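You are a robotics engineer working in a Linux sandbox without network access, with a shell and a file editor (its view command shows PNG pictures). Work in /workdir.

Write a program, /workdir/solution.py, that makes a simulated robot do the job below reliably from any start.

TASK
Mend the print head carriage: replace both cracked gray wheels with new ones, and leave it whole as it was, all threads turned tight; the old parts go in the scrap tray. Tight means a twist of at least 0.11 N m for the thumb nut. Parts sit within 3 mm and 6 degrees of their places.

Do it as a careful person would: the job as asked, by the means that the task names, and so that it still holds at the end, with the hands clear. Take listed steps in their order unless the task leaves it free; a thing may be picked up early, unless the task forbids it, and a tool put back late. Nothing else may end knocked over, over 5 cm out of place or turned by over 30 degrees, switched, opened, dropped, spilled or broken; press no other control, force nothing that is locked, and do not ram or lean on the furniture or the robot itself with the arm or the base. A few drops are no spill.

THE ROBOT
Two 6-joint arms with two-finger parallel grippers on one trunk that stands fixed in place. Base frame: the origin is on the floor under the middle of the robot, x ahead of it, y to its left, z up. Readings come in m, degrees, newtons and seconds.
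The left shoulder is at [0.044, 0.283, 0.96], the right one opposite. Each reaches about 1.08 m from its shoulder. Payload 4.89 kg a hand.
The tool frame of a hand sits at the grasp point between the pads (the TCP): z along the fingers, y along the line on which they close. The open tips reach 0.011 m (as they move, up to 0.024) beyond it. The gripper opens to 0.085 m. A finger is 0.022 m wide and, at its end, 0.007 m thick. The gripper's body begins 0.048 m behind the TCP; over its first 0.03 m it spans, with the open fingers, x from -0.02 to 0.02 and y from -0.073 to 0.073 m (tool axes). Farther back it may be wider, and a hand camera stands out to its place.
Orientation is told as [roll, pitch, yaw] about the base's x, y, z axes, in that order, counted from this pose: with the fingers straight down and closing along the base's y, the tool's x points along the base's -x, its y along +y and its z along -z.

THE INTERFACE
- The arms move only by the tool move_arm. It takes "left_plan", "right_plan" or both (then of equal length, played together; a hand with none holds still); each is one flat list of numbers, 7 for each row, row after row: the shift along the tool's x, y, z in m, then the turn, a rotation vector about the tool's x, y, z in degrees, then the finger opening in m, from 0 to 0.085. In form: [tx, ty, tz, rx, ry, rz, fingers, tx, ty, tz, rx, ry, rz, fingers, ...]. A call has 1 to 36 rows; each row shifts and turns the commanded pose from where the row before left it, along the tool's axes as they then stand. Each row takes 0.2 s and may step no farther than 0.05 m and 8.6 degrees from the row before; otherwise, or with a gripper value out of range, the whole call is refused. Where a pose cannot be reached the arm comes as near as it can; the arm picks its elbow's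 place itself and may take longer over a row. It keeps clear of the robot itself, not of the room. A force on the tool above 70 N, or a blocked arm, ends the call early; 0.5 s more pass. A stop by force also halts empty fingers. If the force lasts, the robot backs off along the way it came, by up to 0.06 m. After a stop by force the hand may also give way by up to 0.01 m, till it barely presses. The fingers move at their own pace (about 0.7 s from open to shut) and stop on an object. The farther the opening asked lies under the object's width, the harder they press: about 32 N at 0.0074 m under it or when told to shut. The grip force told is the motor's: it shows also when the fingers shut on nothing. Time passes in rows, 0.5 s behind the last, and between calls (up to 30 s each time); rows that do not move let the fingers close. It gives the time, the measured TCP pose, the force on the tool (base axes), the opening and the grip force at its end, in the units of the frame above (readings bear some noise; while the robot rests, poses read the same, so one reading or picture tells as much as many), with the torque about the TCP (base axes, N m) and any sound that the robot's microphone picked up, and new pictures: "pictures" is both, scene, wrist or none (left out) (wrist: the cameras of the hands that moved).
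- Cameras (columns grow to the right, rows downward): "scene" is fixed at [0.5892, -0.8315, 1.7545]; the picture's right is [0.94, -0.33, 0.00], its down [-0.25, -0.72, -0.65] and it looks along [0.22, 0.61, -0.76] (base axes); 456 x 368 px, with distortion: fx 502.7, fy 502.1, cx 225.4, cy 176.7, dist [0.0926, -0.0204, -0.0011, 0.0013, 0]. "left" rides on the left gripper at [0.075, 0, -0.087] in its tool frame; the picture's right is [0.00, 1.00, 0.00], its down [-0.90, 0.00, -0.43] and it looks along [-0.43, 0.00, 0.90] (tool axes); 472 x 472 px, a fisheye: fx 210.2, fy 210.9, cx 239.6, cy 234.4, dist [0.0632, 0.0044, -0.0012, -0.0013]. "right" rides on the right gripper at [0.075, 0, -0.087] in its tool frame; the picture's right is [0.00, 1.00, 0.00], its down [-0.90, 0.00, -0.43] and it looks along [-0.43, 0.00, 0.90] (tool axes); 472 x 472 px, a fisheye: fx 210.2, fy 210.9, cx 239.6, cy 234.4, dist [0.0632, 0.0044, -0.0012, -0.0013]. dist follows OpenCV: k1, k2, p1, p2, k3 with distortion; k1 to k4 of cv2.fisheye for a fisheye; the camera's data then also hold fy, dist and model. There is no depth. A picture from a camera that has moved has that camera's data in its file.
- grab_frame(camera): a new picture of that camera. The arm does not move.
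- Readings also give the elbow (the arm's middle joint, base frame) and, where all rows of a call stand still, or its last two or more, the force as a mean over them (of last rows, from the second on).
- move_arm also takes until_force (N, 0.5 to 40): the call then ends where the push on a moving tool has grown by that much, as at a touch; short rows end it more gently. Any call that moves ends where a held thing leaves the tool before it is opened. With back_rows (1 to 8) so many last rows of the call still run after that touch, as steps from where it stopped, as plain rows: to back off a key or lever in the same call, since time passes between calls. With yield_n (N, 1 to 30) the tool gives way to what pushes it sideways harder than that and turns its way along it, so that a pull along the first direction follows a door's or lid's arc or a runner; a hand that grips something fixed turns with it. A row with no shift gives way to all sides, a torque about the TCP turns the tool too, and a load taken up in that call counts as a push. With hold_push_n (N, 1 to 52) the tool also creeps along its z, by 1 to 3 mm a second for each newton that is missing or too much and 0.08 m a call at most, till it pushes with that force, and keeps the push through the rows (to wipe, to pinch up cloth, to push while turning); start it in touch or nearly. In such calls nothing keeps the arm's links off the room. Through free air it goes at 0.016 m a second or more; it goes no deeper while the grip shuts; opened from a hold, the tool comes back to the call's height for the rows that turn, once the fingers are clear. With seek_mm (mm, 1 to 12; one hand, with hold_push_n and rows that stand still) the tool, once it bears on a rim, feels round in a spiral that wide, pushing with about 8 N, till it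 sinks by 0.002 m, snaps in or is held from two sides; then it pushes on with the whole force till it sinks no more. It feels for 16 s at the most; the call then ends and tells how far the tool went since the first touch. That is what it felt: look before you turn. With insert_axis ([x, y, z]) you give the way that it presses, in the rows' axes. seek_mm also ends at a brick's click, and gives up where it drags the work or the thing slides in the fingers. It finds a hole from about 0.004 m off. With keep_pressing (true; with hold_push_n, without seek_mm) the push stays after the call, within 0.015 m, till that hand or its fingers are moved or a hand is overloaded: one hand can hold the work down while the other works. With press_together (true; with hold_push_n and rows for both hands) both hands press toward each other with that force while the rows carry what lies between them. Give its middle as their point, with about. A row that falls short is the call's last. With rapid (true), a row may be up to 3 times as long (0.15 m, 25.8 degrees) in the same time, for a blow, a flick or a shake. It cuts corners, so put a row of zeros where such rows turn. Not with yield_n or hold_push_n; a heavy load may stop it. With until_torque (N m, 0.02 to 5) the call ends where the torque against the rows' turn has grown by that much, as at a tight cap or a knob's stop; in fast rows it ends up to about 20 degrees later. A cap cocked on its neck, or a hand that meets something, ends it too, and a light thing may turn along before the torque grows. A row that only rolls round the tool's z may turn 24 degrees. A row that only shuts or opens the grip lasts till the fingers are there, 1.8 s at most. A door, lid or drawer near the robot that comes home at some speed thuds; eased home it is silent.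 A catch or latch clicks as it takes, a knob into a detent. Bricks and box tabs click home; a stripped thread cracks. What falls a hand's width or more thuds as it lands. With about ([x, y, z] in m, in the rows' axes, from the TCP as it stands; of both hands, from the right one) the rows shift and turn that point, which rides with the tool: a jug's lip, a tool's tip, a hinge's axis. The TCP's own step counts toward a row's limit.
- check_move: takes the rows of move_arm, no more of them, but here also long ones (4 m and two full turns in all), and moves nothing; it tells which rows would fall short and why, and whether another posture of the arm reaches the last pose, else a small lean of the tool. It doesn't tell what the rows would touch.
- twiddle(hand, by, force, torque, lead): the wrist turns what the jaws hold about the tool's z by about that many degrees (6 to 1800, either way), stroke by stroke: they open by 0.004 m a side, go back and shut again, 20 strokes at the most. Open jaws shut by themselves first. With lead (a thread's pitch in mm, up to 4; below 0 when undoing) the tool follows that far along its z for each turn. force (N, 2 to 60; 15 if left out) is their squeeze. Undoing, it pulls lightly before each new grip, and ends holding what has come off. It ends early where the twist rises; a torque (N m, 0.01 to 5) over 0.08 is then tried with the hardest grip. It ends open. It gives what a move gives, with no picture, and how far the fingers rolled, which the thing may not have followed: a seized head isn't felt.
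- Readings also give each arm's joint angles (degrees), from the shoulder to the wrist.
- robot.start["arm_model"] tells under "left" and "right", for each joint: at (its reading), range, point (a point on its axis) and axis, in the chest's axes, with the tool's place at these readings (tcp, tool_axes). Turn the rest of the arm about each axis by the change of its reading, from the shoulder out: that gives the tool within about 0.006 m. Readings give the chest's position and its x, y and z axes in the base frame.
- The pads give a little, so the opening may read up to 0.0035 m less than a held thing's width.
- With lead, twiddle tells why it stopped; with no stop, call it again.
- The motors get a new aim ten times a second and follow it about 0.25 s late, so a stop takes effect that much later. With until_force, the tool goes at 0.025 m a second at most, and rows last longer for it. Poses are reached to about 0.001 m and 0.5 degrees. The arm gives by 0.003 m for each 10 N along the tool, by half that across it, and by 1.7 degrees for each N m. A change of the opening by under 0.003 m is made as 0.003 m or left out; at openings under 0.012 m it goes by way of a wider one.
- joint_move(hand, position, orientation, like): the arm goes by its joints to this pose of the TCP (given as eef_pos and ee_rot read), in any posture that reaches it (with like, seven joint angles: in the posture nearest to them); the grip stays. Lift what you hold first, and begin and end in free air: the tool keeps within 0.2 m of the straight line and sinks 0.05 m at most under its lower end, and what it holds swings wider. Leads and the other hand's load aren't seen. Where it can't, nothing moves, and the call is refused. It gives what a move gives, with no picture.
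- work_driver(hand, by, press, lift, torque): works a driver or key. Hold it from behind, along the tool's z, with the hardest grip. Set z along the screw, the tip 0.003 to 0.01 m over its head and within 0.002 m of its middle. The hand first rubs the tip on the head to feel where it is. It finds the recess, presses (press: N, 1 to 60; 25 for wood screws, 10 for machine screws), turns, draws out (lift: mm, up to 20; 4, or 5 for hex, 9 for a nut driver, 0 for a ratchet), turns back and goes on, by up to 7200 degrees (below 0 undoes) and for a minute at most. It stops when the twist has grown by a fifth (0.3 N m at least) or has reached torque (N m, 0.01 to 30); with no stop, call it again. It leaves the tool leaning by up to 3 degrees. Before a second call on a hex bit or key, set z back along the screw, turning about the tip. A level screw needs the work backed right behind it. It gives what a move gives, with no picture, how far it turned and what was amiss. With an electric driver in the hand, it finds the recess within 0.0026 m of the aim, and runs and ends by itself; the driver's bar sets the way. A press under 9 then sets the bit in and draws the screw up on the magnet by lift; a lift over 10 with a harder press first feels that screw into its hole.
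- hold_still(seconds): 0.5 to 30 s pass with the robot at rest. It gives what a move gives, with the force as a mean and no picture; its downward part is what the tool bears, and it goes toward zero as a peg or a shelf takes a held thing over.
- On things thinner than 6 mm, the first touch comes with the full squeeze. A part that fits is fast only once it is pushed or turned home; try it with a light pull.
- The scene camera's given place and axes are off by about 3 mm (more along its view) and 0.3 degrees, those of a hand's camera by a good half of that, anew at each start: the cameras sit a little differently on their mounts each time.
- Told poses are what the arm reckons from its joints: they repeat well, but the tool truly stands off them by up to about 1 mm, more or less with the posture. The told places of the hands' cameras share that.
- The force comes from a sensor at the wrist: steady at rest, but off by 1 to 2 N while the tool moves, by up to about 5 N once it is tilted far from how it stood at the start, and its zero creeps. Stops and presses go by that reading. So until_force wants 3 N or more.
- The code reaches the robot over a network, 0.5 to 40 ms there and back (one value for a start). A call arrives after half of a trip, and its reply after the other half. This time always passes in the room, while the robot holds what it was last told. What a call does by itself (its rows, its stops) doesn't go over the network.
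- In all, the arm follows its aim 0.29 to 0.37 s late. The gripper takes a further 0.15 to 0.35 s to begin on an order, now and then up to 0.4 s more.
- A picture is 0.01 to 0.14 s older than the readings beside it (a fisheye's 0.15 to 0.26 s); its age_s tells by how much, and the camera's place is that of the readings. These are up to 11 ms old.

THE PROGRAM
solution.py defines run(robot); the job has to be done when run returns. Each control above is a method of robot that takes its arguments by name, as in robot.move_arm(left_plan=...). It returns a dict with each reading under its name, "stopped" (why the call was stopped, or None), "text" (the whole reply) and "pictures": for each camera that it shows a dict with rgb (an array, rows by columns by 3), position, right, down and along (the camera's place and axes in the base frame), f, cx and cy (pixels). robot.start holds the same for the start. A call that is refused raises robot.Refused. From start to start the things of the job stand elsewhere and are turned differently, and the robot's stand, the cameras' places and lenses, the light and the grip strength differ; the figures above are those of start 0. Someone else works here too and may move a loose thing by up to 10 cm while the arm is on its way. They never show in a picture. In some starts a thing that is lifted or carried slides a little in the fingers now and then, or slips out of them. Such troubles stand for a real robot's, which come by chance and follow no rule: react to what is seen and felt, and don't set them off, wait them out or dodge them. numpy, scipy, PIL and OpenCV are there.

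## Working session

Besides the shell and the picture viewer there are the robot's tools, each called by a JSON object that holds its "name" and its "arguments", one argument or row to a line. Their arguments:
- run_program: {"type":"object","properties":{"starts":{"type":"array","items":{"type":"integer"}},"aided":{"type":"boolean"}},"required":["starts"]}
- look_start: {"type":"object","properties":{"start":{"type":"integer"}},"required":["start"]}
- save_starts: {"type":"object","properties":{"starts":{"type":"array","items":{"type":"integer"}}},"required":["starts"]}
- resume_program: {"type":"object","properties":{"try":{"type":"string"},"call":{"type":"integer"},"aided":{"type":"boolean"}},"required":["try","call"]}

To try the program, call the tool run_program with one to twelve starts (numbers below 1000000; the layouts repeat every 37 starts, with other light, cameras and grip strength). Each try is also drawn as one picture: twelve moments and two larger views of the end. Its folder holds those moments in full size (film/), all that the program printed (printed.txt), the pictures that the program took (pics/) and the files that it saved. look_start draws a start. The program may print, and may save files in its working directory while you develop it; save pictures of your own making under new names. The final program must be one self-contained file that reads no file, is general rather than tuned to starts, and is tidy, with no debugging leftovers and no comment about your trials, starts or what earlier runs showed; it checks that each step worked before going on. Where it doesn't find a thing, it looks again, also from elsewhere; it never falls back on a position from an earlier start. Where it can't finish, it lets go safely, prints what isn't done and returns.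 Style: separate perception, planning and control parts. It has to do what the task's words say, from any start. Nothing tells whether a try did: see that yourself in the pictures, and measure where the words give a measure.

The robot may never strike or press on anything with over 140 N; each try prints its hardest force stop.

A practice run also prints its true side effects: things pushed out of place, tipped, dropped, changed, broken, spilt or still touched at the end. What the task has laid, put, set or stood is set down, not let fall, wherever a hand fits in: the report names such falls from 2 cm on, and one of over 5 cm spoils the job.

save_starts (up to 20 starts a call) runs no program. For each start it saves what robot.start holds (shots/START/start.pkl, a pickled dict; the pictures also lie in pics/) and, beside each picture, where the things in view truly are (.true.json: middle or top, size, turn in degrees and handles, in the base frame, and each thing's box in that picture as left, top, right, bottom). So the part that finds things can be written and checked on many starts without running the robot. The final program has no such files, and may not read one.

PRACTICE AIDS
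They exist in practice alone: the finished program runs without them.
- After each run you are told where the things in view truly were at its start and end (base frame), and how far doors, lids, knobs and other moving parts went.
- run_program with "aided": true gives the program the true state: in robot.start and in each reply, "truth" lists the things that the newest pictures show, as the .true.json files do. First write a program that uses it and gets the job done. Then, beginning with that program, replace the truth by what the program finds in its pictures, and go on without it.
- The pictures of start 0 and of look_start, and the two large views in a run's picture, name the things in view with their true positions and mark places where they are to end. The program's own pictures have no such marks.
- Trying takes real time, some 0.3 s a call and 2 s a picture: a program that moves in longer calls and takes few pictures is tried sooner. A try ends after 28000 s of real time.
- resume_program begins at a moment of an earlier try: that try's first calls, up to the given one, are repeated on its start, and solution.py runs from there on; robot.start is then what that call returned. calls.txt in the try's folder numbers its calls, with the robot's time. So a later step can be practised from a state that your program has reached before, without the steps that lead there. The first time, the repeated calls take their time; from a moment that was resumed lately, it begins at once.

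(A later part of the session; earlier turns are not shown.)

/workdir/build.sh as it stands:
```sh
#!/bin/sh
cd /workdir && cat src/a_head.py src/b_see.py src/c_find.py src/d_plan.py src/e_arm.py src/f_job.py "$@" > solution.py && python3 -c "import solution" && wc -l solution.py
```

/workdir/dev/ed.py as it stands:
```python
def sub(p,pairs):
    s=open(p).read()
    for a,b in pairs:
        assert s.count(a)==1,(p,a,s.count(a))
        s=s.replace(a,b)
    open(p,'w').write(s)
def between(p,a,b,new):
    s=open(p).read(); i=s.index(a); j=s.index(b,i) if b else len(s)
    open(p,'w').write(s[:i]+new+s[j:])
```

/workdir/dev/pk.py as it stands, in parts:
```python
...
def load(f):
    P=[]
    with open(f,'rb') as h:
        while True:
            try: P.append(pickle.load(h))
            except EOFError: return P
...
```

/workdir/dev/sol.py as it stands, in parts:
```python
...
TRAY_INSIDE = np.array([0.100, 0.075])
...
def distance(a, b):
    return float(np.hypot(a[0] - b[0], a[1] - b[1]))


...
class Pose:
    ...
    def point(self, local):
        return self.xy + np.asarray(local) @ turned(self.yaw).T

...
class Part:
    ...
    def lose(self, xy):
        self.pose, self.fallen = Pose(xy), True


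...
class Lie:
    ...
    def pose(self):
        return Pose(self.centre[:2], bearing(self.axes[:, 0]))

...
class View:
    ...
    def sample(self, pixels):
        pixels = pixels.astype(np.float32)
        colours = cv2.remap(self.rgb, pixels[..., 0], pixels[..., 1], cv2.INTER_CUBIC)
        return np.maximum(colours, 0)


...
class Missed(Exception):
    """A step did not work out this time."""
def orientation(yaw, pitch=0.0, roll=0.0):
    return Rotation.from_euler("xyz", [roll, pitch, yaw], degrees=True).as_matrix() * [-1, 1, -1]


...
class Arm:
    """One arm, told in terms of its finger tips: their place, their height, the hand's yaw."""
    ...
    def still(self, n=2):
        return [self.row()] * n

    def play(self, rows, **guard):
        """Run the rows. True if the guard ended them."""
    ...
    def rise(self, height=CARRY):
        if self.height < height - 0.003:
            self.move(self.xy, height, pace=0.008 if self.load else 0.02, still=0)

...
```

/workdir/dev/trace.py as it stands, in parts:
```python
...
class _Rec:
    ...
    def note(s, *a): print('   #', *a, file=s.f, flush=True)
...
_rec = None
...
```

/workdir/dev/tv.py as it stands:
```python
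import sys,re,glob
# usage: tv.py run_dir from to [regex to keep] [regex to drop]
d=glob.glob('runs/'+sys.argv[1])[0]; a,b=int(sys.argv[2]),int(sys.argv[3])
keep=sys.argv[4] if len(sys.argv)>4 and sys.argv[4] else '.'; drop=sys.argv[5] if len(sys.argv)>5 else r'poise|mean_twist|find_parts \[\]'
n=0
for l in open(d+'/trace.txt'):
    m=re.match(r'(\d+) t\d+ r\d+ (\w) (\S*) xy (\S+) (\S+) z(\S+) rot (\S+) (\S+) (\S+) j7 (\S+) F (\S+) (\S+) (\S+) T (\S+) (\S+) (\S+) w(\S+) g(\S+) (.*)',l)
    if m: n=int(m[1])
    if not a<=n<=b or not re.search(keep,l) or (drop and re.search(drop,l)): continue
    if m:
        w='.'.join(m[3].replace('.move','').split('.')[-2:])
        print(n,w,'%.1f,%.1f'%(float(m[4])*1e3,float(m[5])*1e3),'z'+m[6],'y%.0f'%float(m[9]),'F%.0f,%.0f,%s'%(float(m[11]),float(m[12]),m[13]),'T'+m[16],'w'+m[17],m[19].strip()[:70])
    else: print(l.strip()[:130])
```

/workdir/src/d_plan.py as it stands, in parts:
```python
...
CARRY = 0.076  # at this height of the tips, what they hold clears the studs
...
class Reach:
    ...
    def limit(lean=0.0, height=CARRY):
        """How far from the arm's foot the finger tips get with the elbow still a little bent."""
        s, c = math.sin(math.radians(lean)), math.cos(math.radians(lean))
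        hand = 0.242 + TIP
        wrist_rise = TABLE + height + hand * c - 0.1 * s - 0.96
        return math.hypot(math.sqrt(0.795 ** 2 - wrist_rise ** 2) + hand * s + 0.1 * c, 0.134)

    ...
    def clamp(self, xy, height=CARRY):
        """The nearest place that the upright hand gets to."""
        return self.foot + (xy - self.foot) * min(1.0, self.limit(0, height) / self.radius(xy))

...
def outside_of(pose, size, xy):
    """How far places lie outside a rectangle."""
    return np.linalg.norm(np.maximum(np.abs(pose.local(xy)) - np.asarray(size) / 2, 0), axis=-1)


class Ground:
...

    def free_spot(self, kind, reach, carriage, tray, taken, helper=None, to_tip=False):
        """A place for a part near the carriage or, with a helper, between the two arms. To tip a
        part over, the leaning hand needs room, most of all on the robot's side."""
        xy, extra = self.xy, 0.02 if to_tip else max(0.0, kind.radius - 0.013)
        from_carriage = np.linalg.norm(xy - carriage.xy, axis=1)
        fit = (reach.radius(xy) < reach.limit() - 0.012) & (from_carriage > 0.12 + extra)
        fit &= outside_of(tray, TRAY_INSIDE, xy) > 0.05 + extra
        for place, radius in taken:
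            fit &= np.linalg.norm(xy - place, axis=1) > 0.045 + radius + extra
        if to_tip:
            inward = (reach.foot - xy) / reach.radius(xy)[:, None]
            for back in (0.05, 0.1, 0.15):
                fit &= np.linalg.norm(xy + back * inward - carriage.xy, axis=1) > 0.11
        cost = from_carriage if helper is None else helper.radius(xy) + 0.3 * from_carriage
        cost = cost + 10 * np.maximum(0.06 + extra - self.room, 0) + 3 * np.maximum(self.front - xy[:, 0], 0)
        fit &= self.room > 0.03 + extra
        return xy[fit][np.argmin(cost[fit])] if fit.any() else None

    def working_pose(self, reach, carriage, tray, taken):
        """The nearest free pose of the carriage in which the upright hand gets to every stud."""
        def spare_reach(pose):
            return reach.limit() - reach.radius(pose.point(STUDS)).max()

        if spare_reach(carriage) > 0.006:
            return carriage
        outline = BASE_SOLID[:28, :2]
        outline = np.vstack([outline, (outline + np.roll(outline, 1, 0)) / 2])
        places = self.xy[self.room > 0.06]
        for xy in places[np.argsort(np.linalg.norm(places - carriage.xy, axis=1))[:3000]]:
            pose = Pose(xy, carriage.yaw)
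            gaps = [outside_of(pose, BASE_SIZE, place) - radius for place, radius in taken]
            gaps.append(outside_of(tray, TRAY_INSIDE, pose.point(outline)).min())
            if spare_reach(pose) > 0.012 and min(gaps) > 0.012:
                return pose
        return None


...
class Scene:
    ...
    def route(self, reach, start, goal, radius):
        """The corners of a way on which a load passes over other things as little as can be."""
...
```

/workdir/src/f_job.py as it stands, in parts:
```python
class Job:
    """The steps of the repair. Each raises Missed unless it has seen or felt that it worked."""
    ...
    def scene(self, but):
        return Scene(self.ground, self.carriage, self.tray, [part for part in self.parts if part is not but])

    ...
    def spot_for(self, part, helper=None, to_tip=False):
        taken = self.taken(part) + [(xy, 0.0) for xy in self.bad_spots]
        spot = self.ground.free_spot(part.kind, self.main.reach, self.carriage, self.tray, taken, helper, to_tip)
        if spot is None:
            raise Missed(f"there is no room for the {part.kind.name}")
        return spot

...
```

```bash
cd /workdir && python dev/tv.py 019_start1 50 96 . 'poise|mean_twist|look_round|find_parts \[\]'; echo; python dev/tv.py 019_start7 70 184 . 'poise|mean_twist|look_round|find_parts \[\]|weight|rise'
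```

```text
57 pluck.descend 825.0,379.6 z1.3 y80 F1,0,0.3 T0.01 w32.0 
58 seize.jaws 825.0,379.5 z1.4 y80 F1,0,0.4 T0.01 w24.1 
# way_out [0. 0.]
59 relay.pluck 824.8,379.4 z3.0 y80 F0,0,-0.5 T0.01 w24.1 
60 draw_off.weight 824.8,379.4 z3.0 y80 F0,0,-0.4 T0.01 w24.1 
61 pluck.draw_off 824.9,379.0 z75.5 y80 F0,1,-1.0 T0.00 w24.1 
62 draw_off.weight 824.9,378.9 z75.4 y80 F0,1,-0.5 T0.00 w24.1 
63 set_down.travel 765.0,380.5 z76.6 y80 F0,1,-0.2 T0.00 w24.1 
64 set_down.descend 765.7,380.4 z12.9 y80 F-0,-0,0.2 T0.01 w24.1 
65 set_down.touch 765.2,379.6 z1.1 y80 F0,1,1.1 T0.00 w24.1 stopped in row 9 (left hand): TOUCH
66 let_go.jaws 765.2,379.6 z1.2 y80 F-0,1,0.5 T0.01 w32.7 
67 set_down.rise 765.3,380.3 z75.5 y80 F-0,0,-0.5 T0.00 w32.7 
# find_fallen Lie(new wheel 766.3,379.2 z5.5 bottom 0.0 tilt 0 axis 0) truth 765.0,379.0 z5.0 tilt 0 cpu 1
76 tip_over.travel 772.8,379.4 z75.8 y8 F2,-0,0.6 T0.07 w37.6 
77 tip_over.descend 773.1,379.8 z7.6 y8 F1,-0,0.7 T0.07 w37.6 
78 seize.jaws 773.2,379.8 z7.6 y8 F1,-0,0.7 T0.08 w23.8 
79 travel.rise 773.0,379.8 z76.0 y8 F1,-0,0.5 T0.04 w0.0 stopped in row 9 (left hand): the held thing left the tool
# PRINT Trying again: the new wheel slipped out of the fingers
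# find_fallen Lie(new wheel 733.5,370.9 z5.5 bottom 0.0 tilt 0 axis 0) truth 732.0,370.0 z5.0 tilt 180 cpu 1
# find_fallen Lie(new wheel 733.5,370.8 z5.5 bottom 0.0 tilt 0 axis 0) truth 732.0,370.0 z5.0 tilt 180 cpu 1
# is_roomy True
# PRINT READY new wheel truth 732.0,370.0 z5.0 tilt 180
96 sight.travel 805.6,221.7 z75.2 y-51 F-0,0,-0.3 T0.01 w9.9 
# fit_base [(0.7759,0.2405,-67.1) 0.7148] moved [-0.1  0.6] 0.1

# find_fallen Lie(new wheel 688.8,399.9 z5.5 bottom 0.0 tilt 0 axis 0) truth 689.0,398.0 z5.0 tilt 0 cpu 1
73 tip_over.travel 695.1,401.0 z75.9 y11 F-1,0,4.2 T-0.08 w38.4 
74 tip_over.descend 695.3,401.1 z8.0 y11 F-1,0,4.5 T-0.08 w38.4 
75 seize.jaws 694.9,402.0 z8.0 y11 F-1,0,4.4 T-0.05 w23.2 
77 set_down.travel 689.2,399.9 z75.9 y175 F-1,-0,4.1 T0.03 w23.2 
78 set_down.descend 688.8,399.8 z21.4 y176 F-1,-1,4.3 T0.07 w23.2 
79 set_down.touch 689.3,400.0 z7.5 y176 F-1,-0,5.3 T-0.01 w23.2 stopped in row 9 (left hand): TOUCH
80 let_go.jaws 689.2,400.2 z7.5 y175 F-1,0,4.8 T-0.02 w31.2 
# find_fallen Lie(new wheel 691.8,423.0 z12.0 bottom 0.0 tilt 90 axis -11) truth 691.0,421.0 z12.0 tilt 90 cpu 1
# PRINT TIPPED new wheel Lie(new wheel 691.8,423.0 z12.0 bottom 0.0 tilt 90 axis -11)
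# find_fallen Lie(new wheel 691.9,422.7 z12.0 bottom 0.0 tilt 90 axis 168) truth 691.0,421.0 z12.0 tilt 90 cpu 1
# spot [670. 115.]
# grip_for Grip(691.9,422.7 z8.0 yaw 170 open 32.2)
98 pluck.travel 692.1,422.9 z76.4 y-10 F0,-0,-0.2 T0.00 w32.8 
102 pluck.descend 692.0,422.8 z8.9 y-10 F0,-0,-0.5 T-0.01 w32.8 
103 seize.jaws 692.0,422.8 z8.9 y-10 F0,-0,-0.3 T0.00 w24.0 
# way_out [0. 0.]
104 relay.pluck 691.8,422.6 z10.8 y-10 F-0,-0,-0.2 T0.00 w24.0 
106 pluck.draw_off 691.6,422.6 z75.5 y-10 F-0,0,-0.5 T0.00 w24.0 
# route [[605.8 350.6] [614. 212.]]
108 set_down.travel 606.4,350.6 z76.7 y-13 F0,0,-0.9 T0.00 w24.0 
109 set_down.travel 614.1,211.8 z75.3 y-13 F0,0,-0.9 T0.00 w24.0 
110 set_down.travel 670.0,114.9 z76.0 y-13 F0,-0,0.1 T-0.01 w24.0 
111 set_down.descend 669.7,115.8 z19.3 y-13 F0,-1,0.3 T-0.01 w24.0 
112 set_down.touch 670.0,115.5 z8.8 y-13 F0,-0,1.0 T0.01 w24.0 stopped in row 9 (left hand): TOUCH
113 let_go.jaws 670.0,115.5 z8.8 y-13 F-0,-0,0.5 T0.01 w32.4 
# find_fallen Lie(new wheel 670.4,121.6 z12.0 bottom 0.0 tilt 90 axis 179) truth 670.0,120.0 z12.0 tilt 90 cpu 1
# spot [695. 115.]
# grip_for Grip(670.4,121.6 z8.0 yaw 0 open 32.1)
123 pluck.travel 670.5,121.6 z76.3 y-0 F-0,-0,0.1 T-0.01 w32.0 
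127 pluck.descend 670.6,121.7 z8.2 y-0 F0,-0,0.4 T0.01 w32.0 
128 seize.jaws 670.7,121.7 z8.3 y-0 F-0,0,0.6 T0.00 w23.6 
# way_out [0. 0.]
129 relay.pluck 670.5,121.6 z10.1 y-0 F0,0,0.0 T-0.01 w23.6 
131 pluck.draw_off 670.1,121.6 z76.2 y-0 F-0,0,-0.7 T-0.01 w23.6 
133 set_down.travel 694.9,115.1 z76.5 y-14 F-1,0,-0.0 T0.00 w23.6 
134 set_down.descend 695.5,114.7 z20.0 y-14 F-0,0,0.3 T0.00 w23.6 
135 set_down.touch 695.4,114.5 z8.2 y-14 F-0,-0,1.0 T0.00 w23.6 stopped in row 9 (left hand): TOUCH
136 let_go.jaws 695.4,114.5 z8.1 y-14 F-0,-0,0.6 T0.01 w32.4 
# find_fallen Lie(new wheel 694.6,115.8 z12.0 bottom 0.0 tilt 90 axis 153) truth 695.0,114.0 z12.0 tilt 90 cpu 1
# spot [670. 115.]
# grip_for Grip(694.6,115.8 z8.0 yaw 150 open 32.3)
146 pluck.travel 694.7,115.8 z76.2 y-30 F-0,-0,-0.3 T0.00 w32.4 
150 pluck.descend 694.4,116.1 z7.2 y-30 F0,-0,0.2 T0.01 w32.4 
151 seize.jaws 694.5,116.1 z7.3 y-30 F0,-0,0.2 T0.01 w23.6 
# way_out [0. 0.]
152 relay.pluck 694.4,116.0 z9.1 y-30 F0,-0,-0.3 T-0.02 w23.6 
154 pluck.draw_off 694.0,115.9 z75.5 y-30 F0,-0,-1.1 T-0.01 w23.6 
156 set_down.travel 669.9,115.1 z76.8 y-19 F0,-0,-0.3 T0.00 w23.6 
157 set_down.descend 670.3,115.2 z19.7 y-18 F-0,-0,0.1 T0.01 w23.6 
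158 set_down.touch 670.6,114.6 z7.0 y-18 F-0,-0,0.8 T0.01 w23.6 stopped in row 9 (left hand): TOUCH
159 let_go.jaws 670.6,114.6 z7.0 y-18 F-0,-0,0.3 T0.01 w32.4 
# find_fallen Lie(new wheel 671.5,116.0 z12.0 bottom 0.0 tilt 90 axis -6) truth 671.0,114.0 z12.0 tilt 90 cpu 1
# spot [670. 115.]
169 tip_over.travel 671.4,116.0 z75.9 y-15 F-1,-1,3.4 T0.08 w37.6 
170 tip_over.descend 671.4,115.8 z7.7 y-15 F-1,-1,3.8 T0.08 w37.6 
171 seize.jaws 671.4,115.8 z7.7 y-15 F-1,-1,3.8 T0.09 w23.6 
173 set_down.travel 668.4,121.6 z72.8 y7 F-1,-0,2.2 T-0.01 w0.0 stopped in row 4 (left hand): the held thing left the tool
# PRINT Trying again: the new wheel slipped out of the fingers
174 let_go.jaws 668.4,121.6 z72.9 y7 F-1,-0,2.3 T0.00 w8.0 
# find_fallen Lie(new wheel 655.6,124.6 z5.5 bottom 0.0 tilt 0 axis 0) no truth cpu 1
# is_roomy True
# PRINT READY new wheel no truth
184 sight.travel 706.0,227.9 z76.0 y-71 F-0,-0,-0.3 T0.00 w9.2 
# fit_base [(0.6842,0.2544,-87.1) 0.6996] moved [-0.2 -0.2] -0.1
```

```bash
cd /workdir && python dev/tv.py 019_start3 312 400 . 'poise|mean_twist|look_round|find_parts \[\]'; echo; python dev/tv.py 019_start9 80 190 '#' 
```

```text
319 grip_on_stud.descend 648.1,124.7 z51.4 y35 F0,0,0.6 T0.00 w33.3 
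320 grip.jaws 648.1,124.7 z51.5 y35 F0,0,0.8 T0.00 w25.6 
321 draw_off.weight 648.1,124.7 z51.5 y35 F0,0,0.9 T0.00 w25.6 
322 take.draw_off 648.2,124.7 z75.5 y35 F0,-0,-0.3 T-0.01 w25.6 
323 draw_off.weight 648.3,124.7 z75.6 y35 F0,-0,-0.2 T-0.01 w25.6 
# spot [645. 255.]
# route [[605.1 109. ] [579.7 149.7]]
324 set_down.travel 604.6,109.3 z75.5 y-3 F0,-0,-0.1 T0.01 w25.6 
325 set_down.travel 579.7,149.7 z76.2 y-3 F1,-0,-0.3 T0.00 w25.6 
326 set_down.travel 645.1,255.2 z76.7 y-3 F1,0,0.2 T0.01 w15.2 stopped in row 7 (left hand): the held thing left the tool
# PRINT Trying again: the thumb nut slipped out of the fingers
# find_fallen Lie(thumb nut 595.8,246.3 z4.5 bottom 0.0 tilt 180 axis 4) truth 597.0,245.0 z6.0 tilt 180 cpu 2
# find_fallen Lie(thumb nut 595.8,246.4 z4.5 bottom 0.0 tilt 180 axis 28) truth 597.0,245.0 z6.0 tilt 180 cpu 1
# spot [650. 305.]
# grip_for Grip(595.8,246.4 z1.5 yaw 130 open 33.1)
343 pluck.travel 595.6,246.5 z75.9 y-50 F0,0,-0.3 T-0.01 w32.8 
353 pluck.descend 596.0,246.6 z1.5 y-50 F0,-0,0.3 T0.00 w32.8 
354 seize.jaws 596.0,246.6 z1.5 y-50 F0,-0,0.5 T0.01 w25.9 
# way_out [0. 0.]
355 relay.pluck 596.2,246.9 z3.7 y-50 F0,-0,0.0 T-0.01 w25.9 
356 draw_off.weight 596.1,246.9 z3.6 y-50 F0,-0,-0.1 T0.00 w25.9 
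357 pluck.draw_off 595.8,246.5 z75.9 y-50 F0,-0,-1.0 T0.00 w25.9 
358 draw_off.weight 595.8,246.4 z75.8 y-50 F-0,0,-1.0 T0.00 w25.9 
359 set_down.travel 650.7,305.2 z76.0 y-50 F0,-0,-0.4 T-0.01 w25.9 
360 set_down.descend 650.9,305.6 z13.6 y-50 F0,-0,-0.1 T0.00 w25.9 
361 set_down.touch 651.0,305.4 z1.5 y-50 F0,0,0.7 T0.01 w25.9 stopped in row 9 (left hand): TOUCH
362 let_go.jaws 650.9,305.4 z1.5 y-50 F0,0,0.2 T0.00 w33.9 
363 set_down.rise 650.5,304.9 z76.3 y-50 F0,-0,0.0 T-0.01 w33.9 
# find_fallen Lie(thumb nut 650.7,305.6 z4.5 bottom 0.0 tilt 180 axis 3) no truth cpu 2
# spot [650. 305.]
372 tip_over.travel 659.2,305.3 z76.3 y2 F1,0,0.4 T-0.05 w38.7 
373 tip_over.descend 659.2,305.4 z7.6 y2 F0,0,0.4 T-0.02 w38.7 
374 seize.jaws 659.2,305.4 z7.6 y2 F0,0,0.3 T-0.04 w25.6 
375 travel.rise 658.8,305.3 z76.3 y2 F1,1,-0.5 T-0.07 w25.6 
376 set_down.travel 639.9,303.8 z69.9 y94 F0,-1,0.3 T0.00 w0.0 stopped in row 16 (left hand): the held thing left the tool
# PRINT Trying again: the thumb nut slipped out of the fingers
377 let_go.jaws 639.7,303.9 z69.9 y94 F-0,-1,0.2 T0.01 w8.0 
378 clear_hand.rise 639.7,304.0 z76.0 y93 F0,-0,-0.1 T-0.01 w8.0 
# find_fallen Lie(thumb nut 631.0,275.1 z4.5 bottom 0.0 tilt 180 axis 19) truth 632.0,274.0 z6.0 tilt 180 cpu 1
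# find_fallen Lie(thumb nut 630.9,275.0 z4.5 bottom 0.0 tilt 180 axis 4) truth 632.0,274.0 z6.0 tilt 180 cpu 2
# spot [650. 305.]
# grip_for Grip(630.9,275.0 z1.5 yaw 40 open 33.1)
395 pluck.travel 631.1,274.7 z76.0 y40 F1,0,0.2 T0.01 w33.3 

# find_fallen Lie(new wheel 686.7,151.1 z12.0 bottom 0.0 tilt 90 axis -29) truth 688.0,153.0 z12.0 tilt 90 cpu 1
# PRINT TIPPED new wheel Lie(new wheel 686.7,151.1 z12.0 bottom 0.0 tilt 90 axis -29)
# find_fallen Lie(new wheel 686.7,151.2 z12.0 bottom 0.0 tilt 90 axis -27) truth 688.0,153.0 z12.0 tilt 90 cpu 1
# spot [685. 340.]
# grip_for Grip(686.7,151.2 z8.0 yaw 150 open 32.2)
# way_out [0. 0.]
# find_fallen Lie(new wheel 685.2,335.2 z12.0 bottom 0.0 tilt 90 axis 7) truth 686.0,337.0 z12.0 tilt 90 cpu 1
# spot [690. 140.]
# grip_for Grip(685.2,335.2 z8.0 yaw 10 open 32.3)
# way_out [0. 0.]
# find_fallen Lie(new wheel 688.9,134.3 z12.0 bottom 0.0 tilt 90 axis -10) truth 690.0,136.0 z12.0 tilt 90 cpu 1
# spot [695. 350.]
# grip_for Grip(688.9,134.3 z8.0 yaw 170 open 32.0)
# way_out [0. 0.]
# find_fallen Lie(new wheel 695.7,346.8 z12.0 bottom 0.0 tilt 90 axis 4) truth 697.0,349.0 z12.0 tilt 90 cpu 1
# spot [685. 340.]
# find_fallen Lie(new wheel 691.0,344.0 z5.5 bottom 0.0 tilt 0 axis 0) truth 692.0,346.0 z5.0 tilt 0 cpu 1
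# is_roomy True
# PRINT READY new wheel truth 692.0,346.0 z5.0 tilt 0
# fit_base [(0.7851,0.2429,-43.7) 0.7079] moved [-0.5 -0.1] -0.0
```

```bash
cd /workdir && python3 - <<'E'
import sys; sys.path.insert(0,'dev')
from ed import *
between('src/d_plan.py','    def free_spot(','    def working_pose(','''    def free_spot(self, part, reach, carriage, tray, taken, helper=None, to_tip=False):
        """A place for a part near the carriage or, with a helper, between the two arms. To tip a
        part over, the leaning hand needs room, most of all on the robot's side."""
        xy, extra = self.xy, 0.02 if to_tip else max(0.0, part.kind.radius - 0.013)
        from_carriage = np.linalg.norm(xy - carriage.xy, axis=1)
        fit = (reach.radius(xy) < reach.limit() - 0.012) & (from_carriage > 0.12 + extra)
        fit &= (outside_of(tray, TRAY_INSIDE, xy) > 0.05 + extra) & (self.room > 0.03 + extra)
        for place, radius in taken:
            fit &= np.linalg.norm(xy - place, axis=1) > 0.045 + radius + extra
        if to_tip:
            inward = (reach.foot - xy) / reach.radius(xy)[:, None]
            for back in (0.05, 0.1, 0.15):
                fit &= np.linalg.norm(xy + back * inward - carriage.xy, axis=1) > 0.11
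        cost = 10 * np.maximum(0.06 + extra - self.room, 0) + 3 * np.maximum(self.front - xy[:, 0], 0)
        if helper:
            cost += helper.radius(xy) + 0.3 * from_carriage
        else:
            here = part.pose.xy if part.pose else carriage.point(part.station.spot)
            cost += from_carriage + (1.5 if to_tip else 0.3) * np.linalg.norm(xy - here, axis=1)
        return xy[fit][np.argmin(cost[fit])] if fit.any() else None

''')
sub('src/f_job.py',[("free_spot(part.kind, self.main.reach","free_spot(part, self.main.reach")])
E
cat > dev/x_drop.py <<'E'


# ---------------- development only: let parts fall near the carriage and have the job recover ----------------
_plan = {}
_travel = Arm.travel
def _t(arm, xy, yaw, height=CARRY, lean=0.0):
    job = _rec.job
    if arm.load and not lean and not arm.lean:
        part = arm.load.part; stud = job.carriage.point(part.station.spot)
        leaving = distance(arm.xy, stud) < 0.01 and distance(xy, stud) > 0.08
        coming = distance(xy, stud) < 0.01 and distance(arm.xy, stud) > 0.08
        key = (job.parts.index(part), 'off' if leaving else 'on' if coming else '')
        if key in _plan:
            k = _plan.pop(key); arm.rise()
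            corners = [arm.xy] + arm.load.scene.route(arm.reach, arm.xy, xy, part.kind.radius) + [xy]
            if coming:
                way = corners[-2] - xy; start = xy + 0.1 * way / np.linalg.norm(way); goal = xy
                _travel(arm, arm.reach.clamp(start), yaw); k = 3 - k
            else:
                way = corners[1] - arm.xy; goal = arm.xy + 0.1 * way / np.linalg.norm(way)
            d = orientation(arm.yaw).T @ np.array([*(goal - arm.xy) / 4, 0]); arm.load = None
            rows = [[*d, 0, 0, 0, arm.opening if i < k else part.kind.width + 0.02] for i in range(4)]
            arm.opening = part.kind.width + 0.02
            arm.play(rows + arm.still(3)); part.lose(arm.xy)
            raise Missed('DROP %s %s k%d' % (part.kind.name, key[1], k))
    return _travel(arm, xy, yaw, height, lean)
Arm.travel = _t
_steps0 = Job.steps
def _steps(self):
    keys = [(i, 'off') for i in range(8)] + [(i, 'on') for i in (0, 1, 2, 3, 4, 5, 8, 9)]
    for key in random.sample(keys, _N_DROPS): _plan[key] = random.choice([0, 1, 1, 2])
    _rec.note('PLAN', _plan)
    return _steps0(self)
Job.steps = _steps
_N_DROPS = 3
E
./build.sh dev/trace.py dev/x_drop.py
```

```text
1828 solution.py
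```

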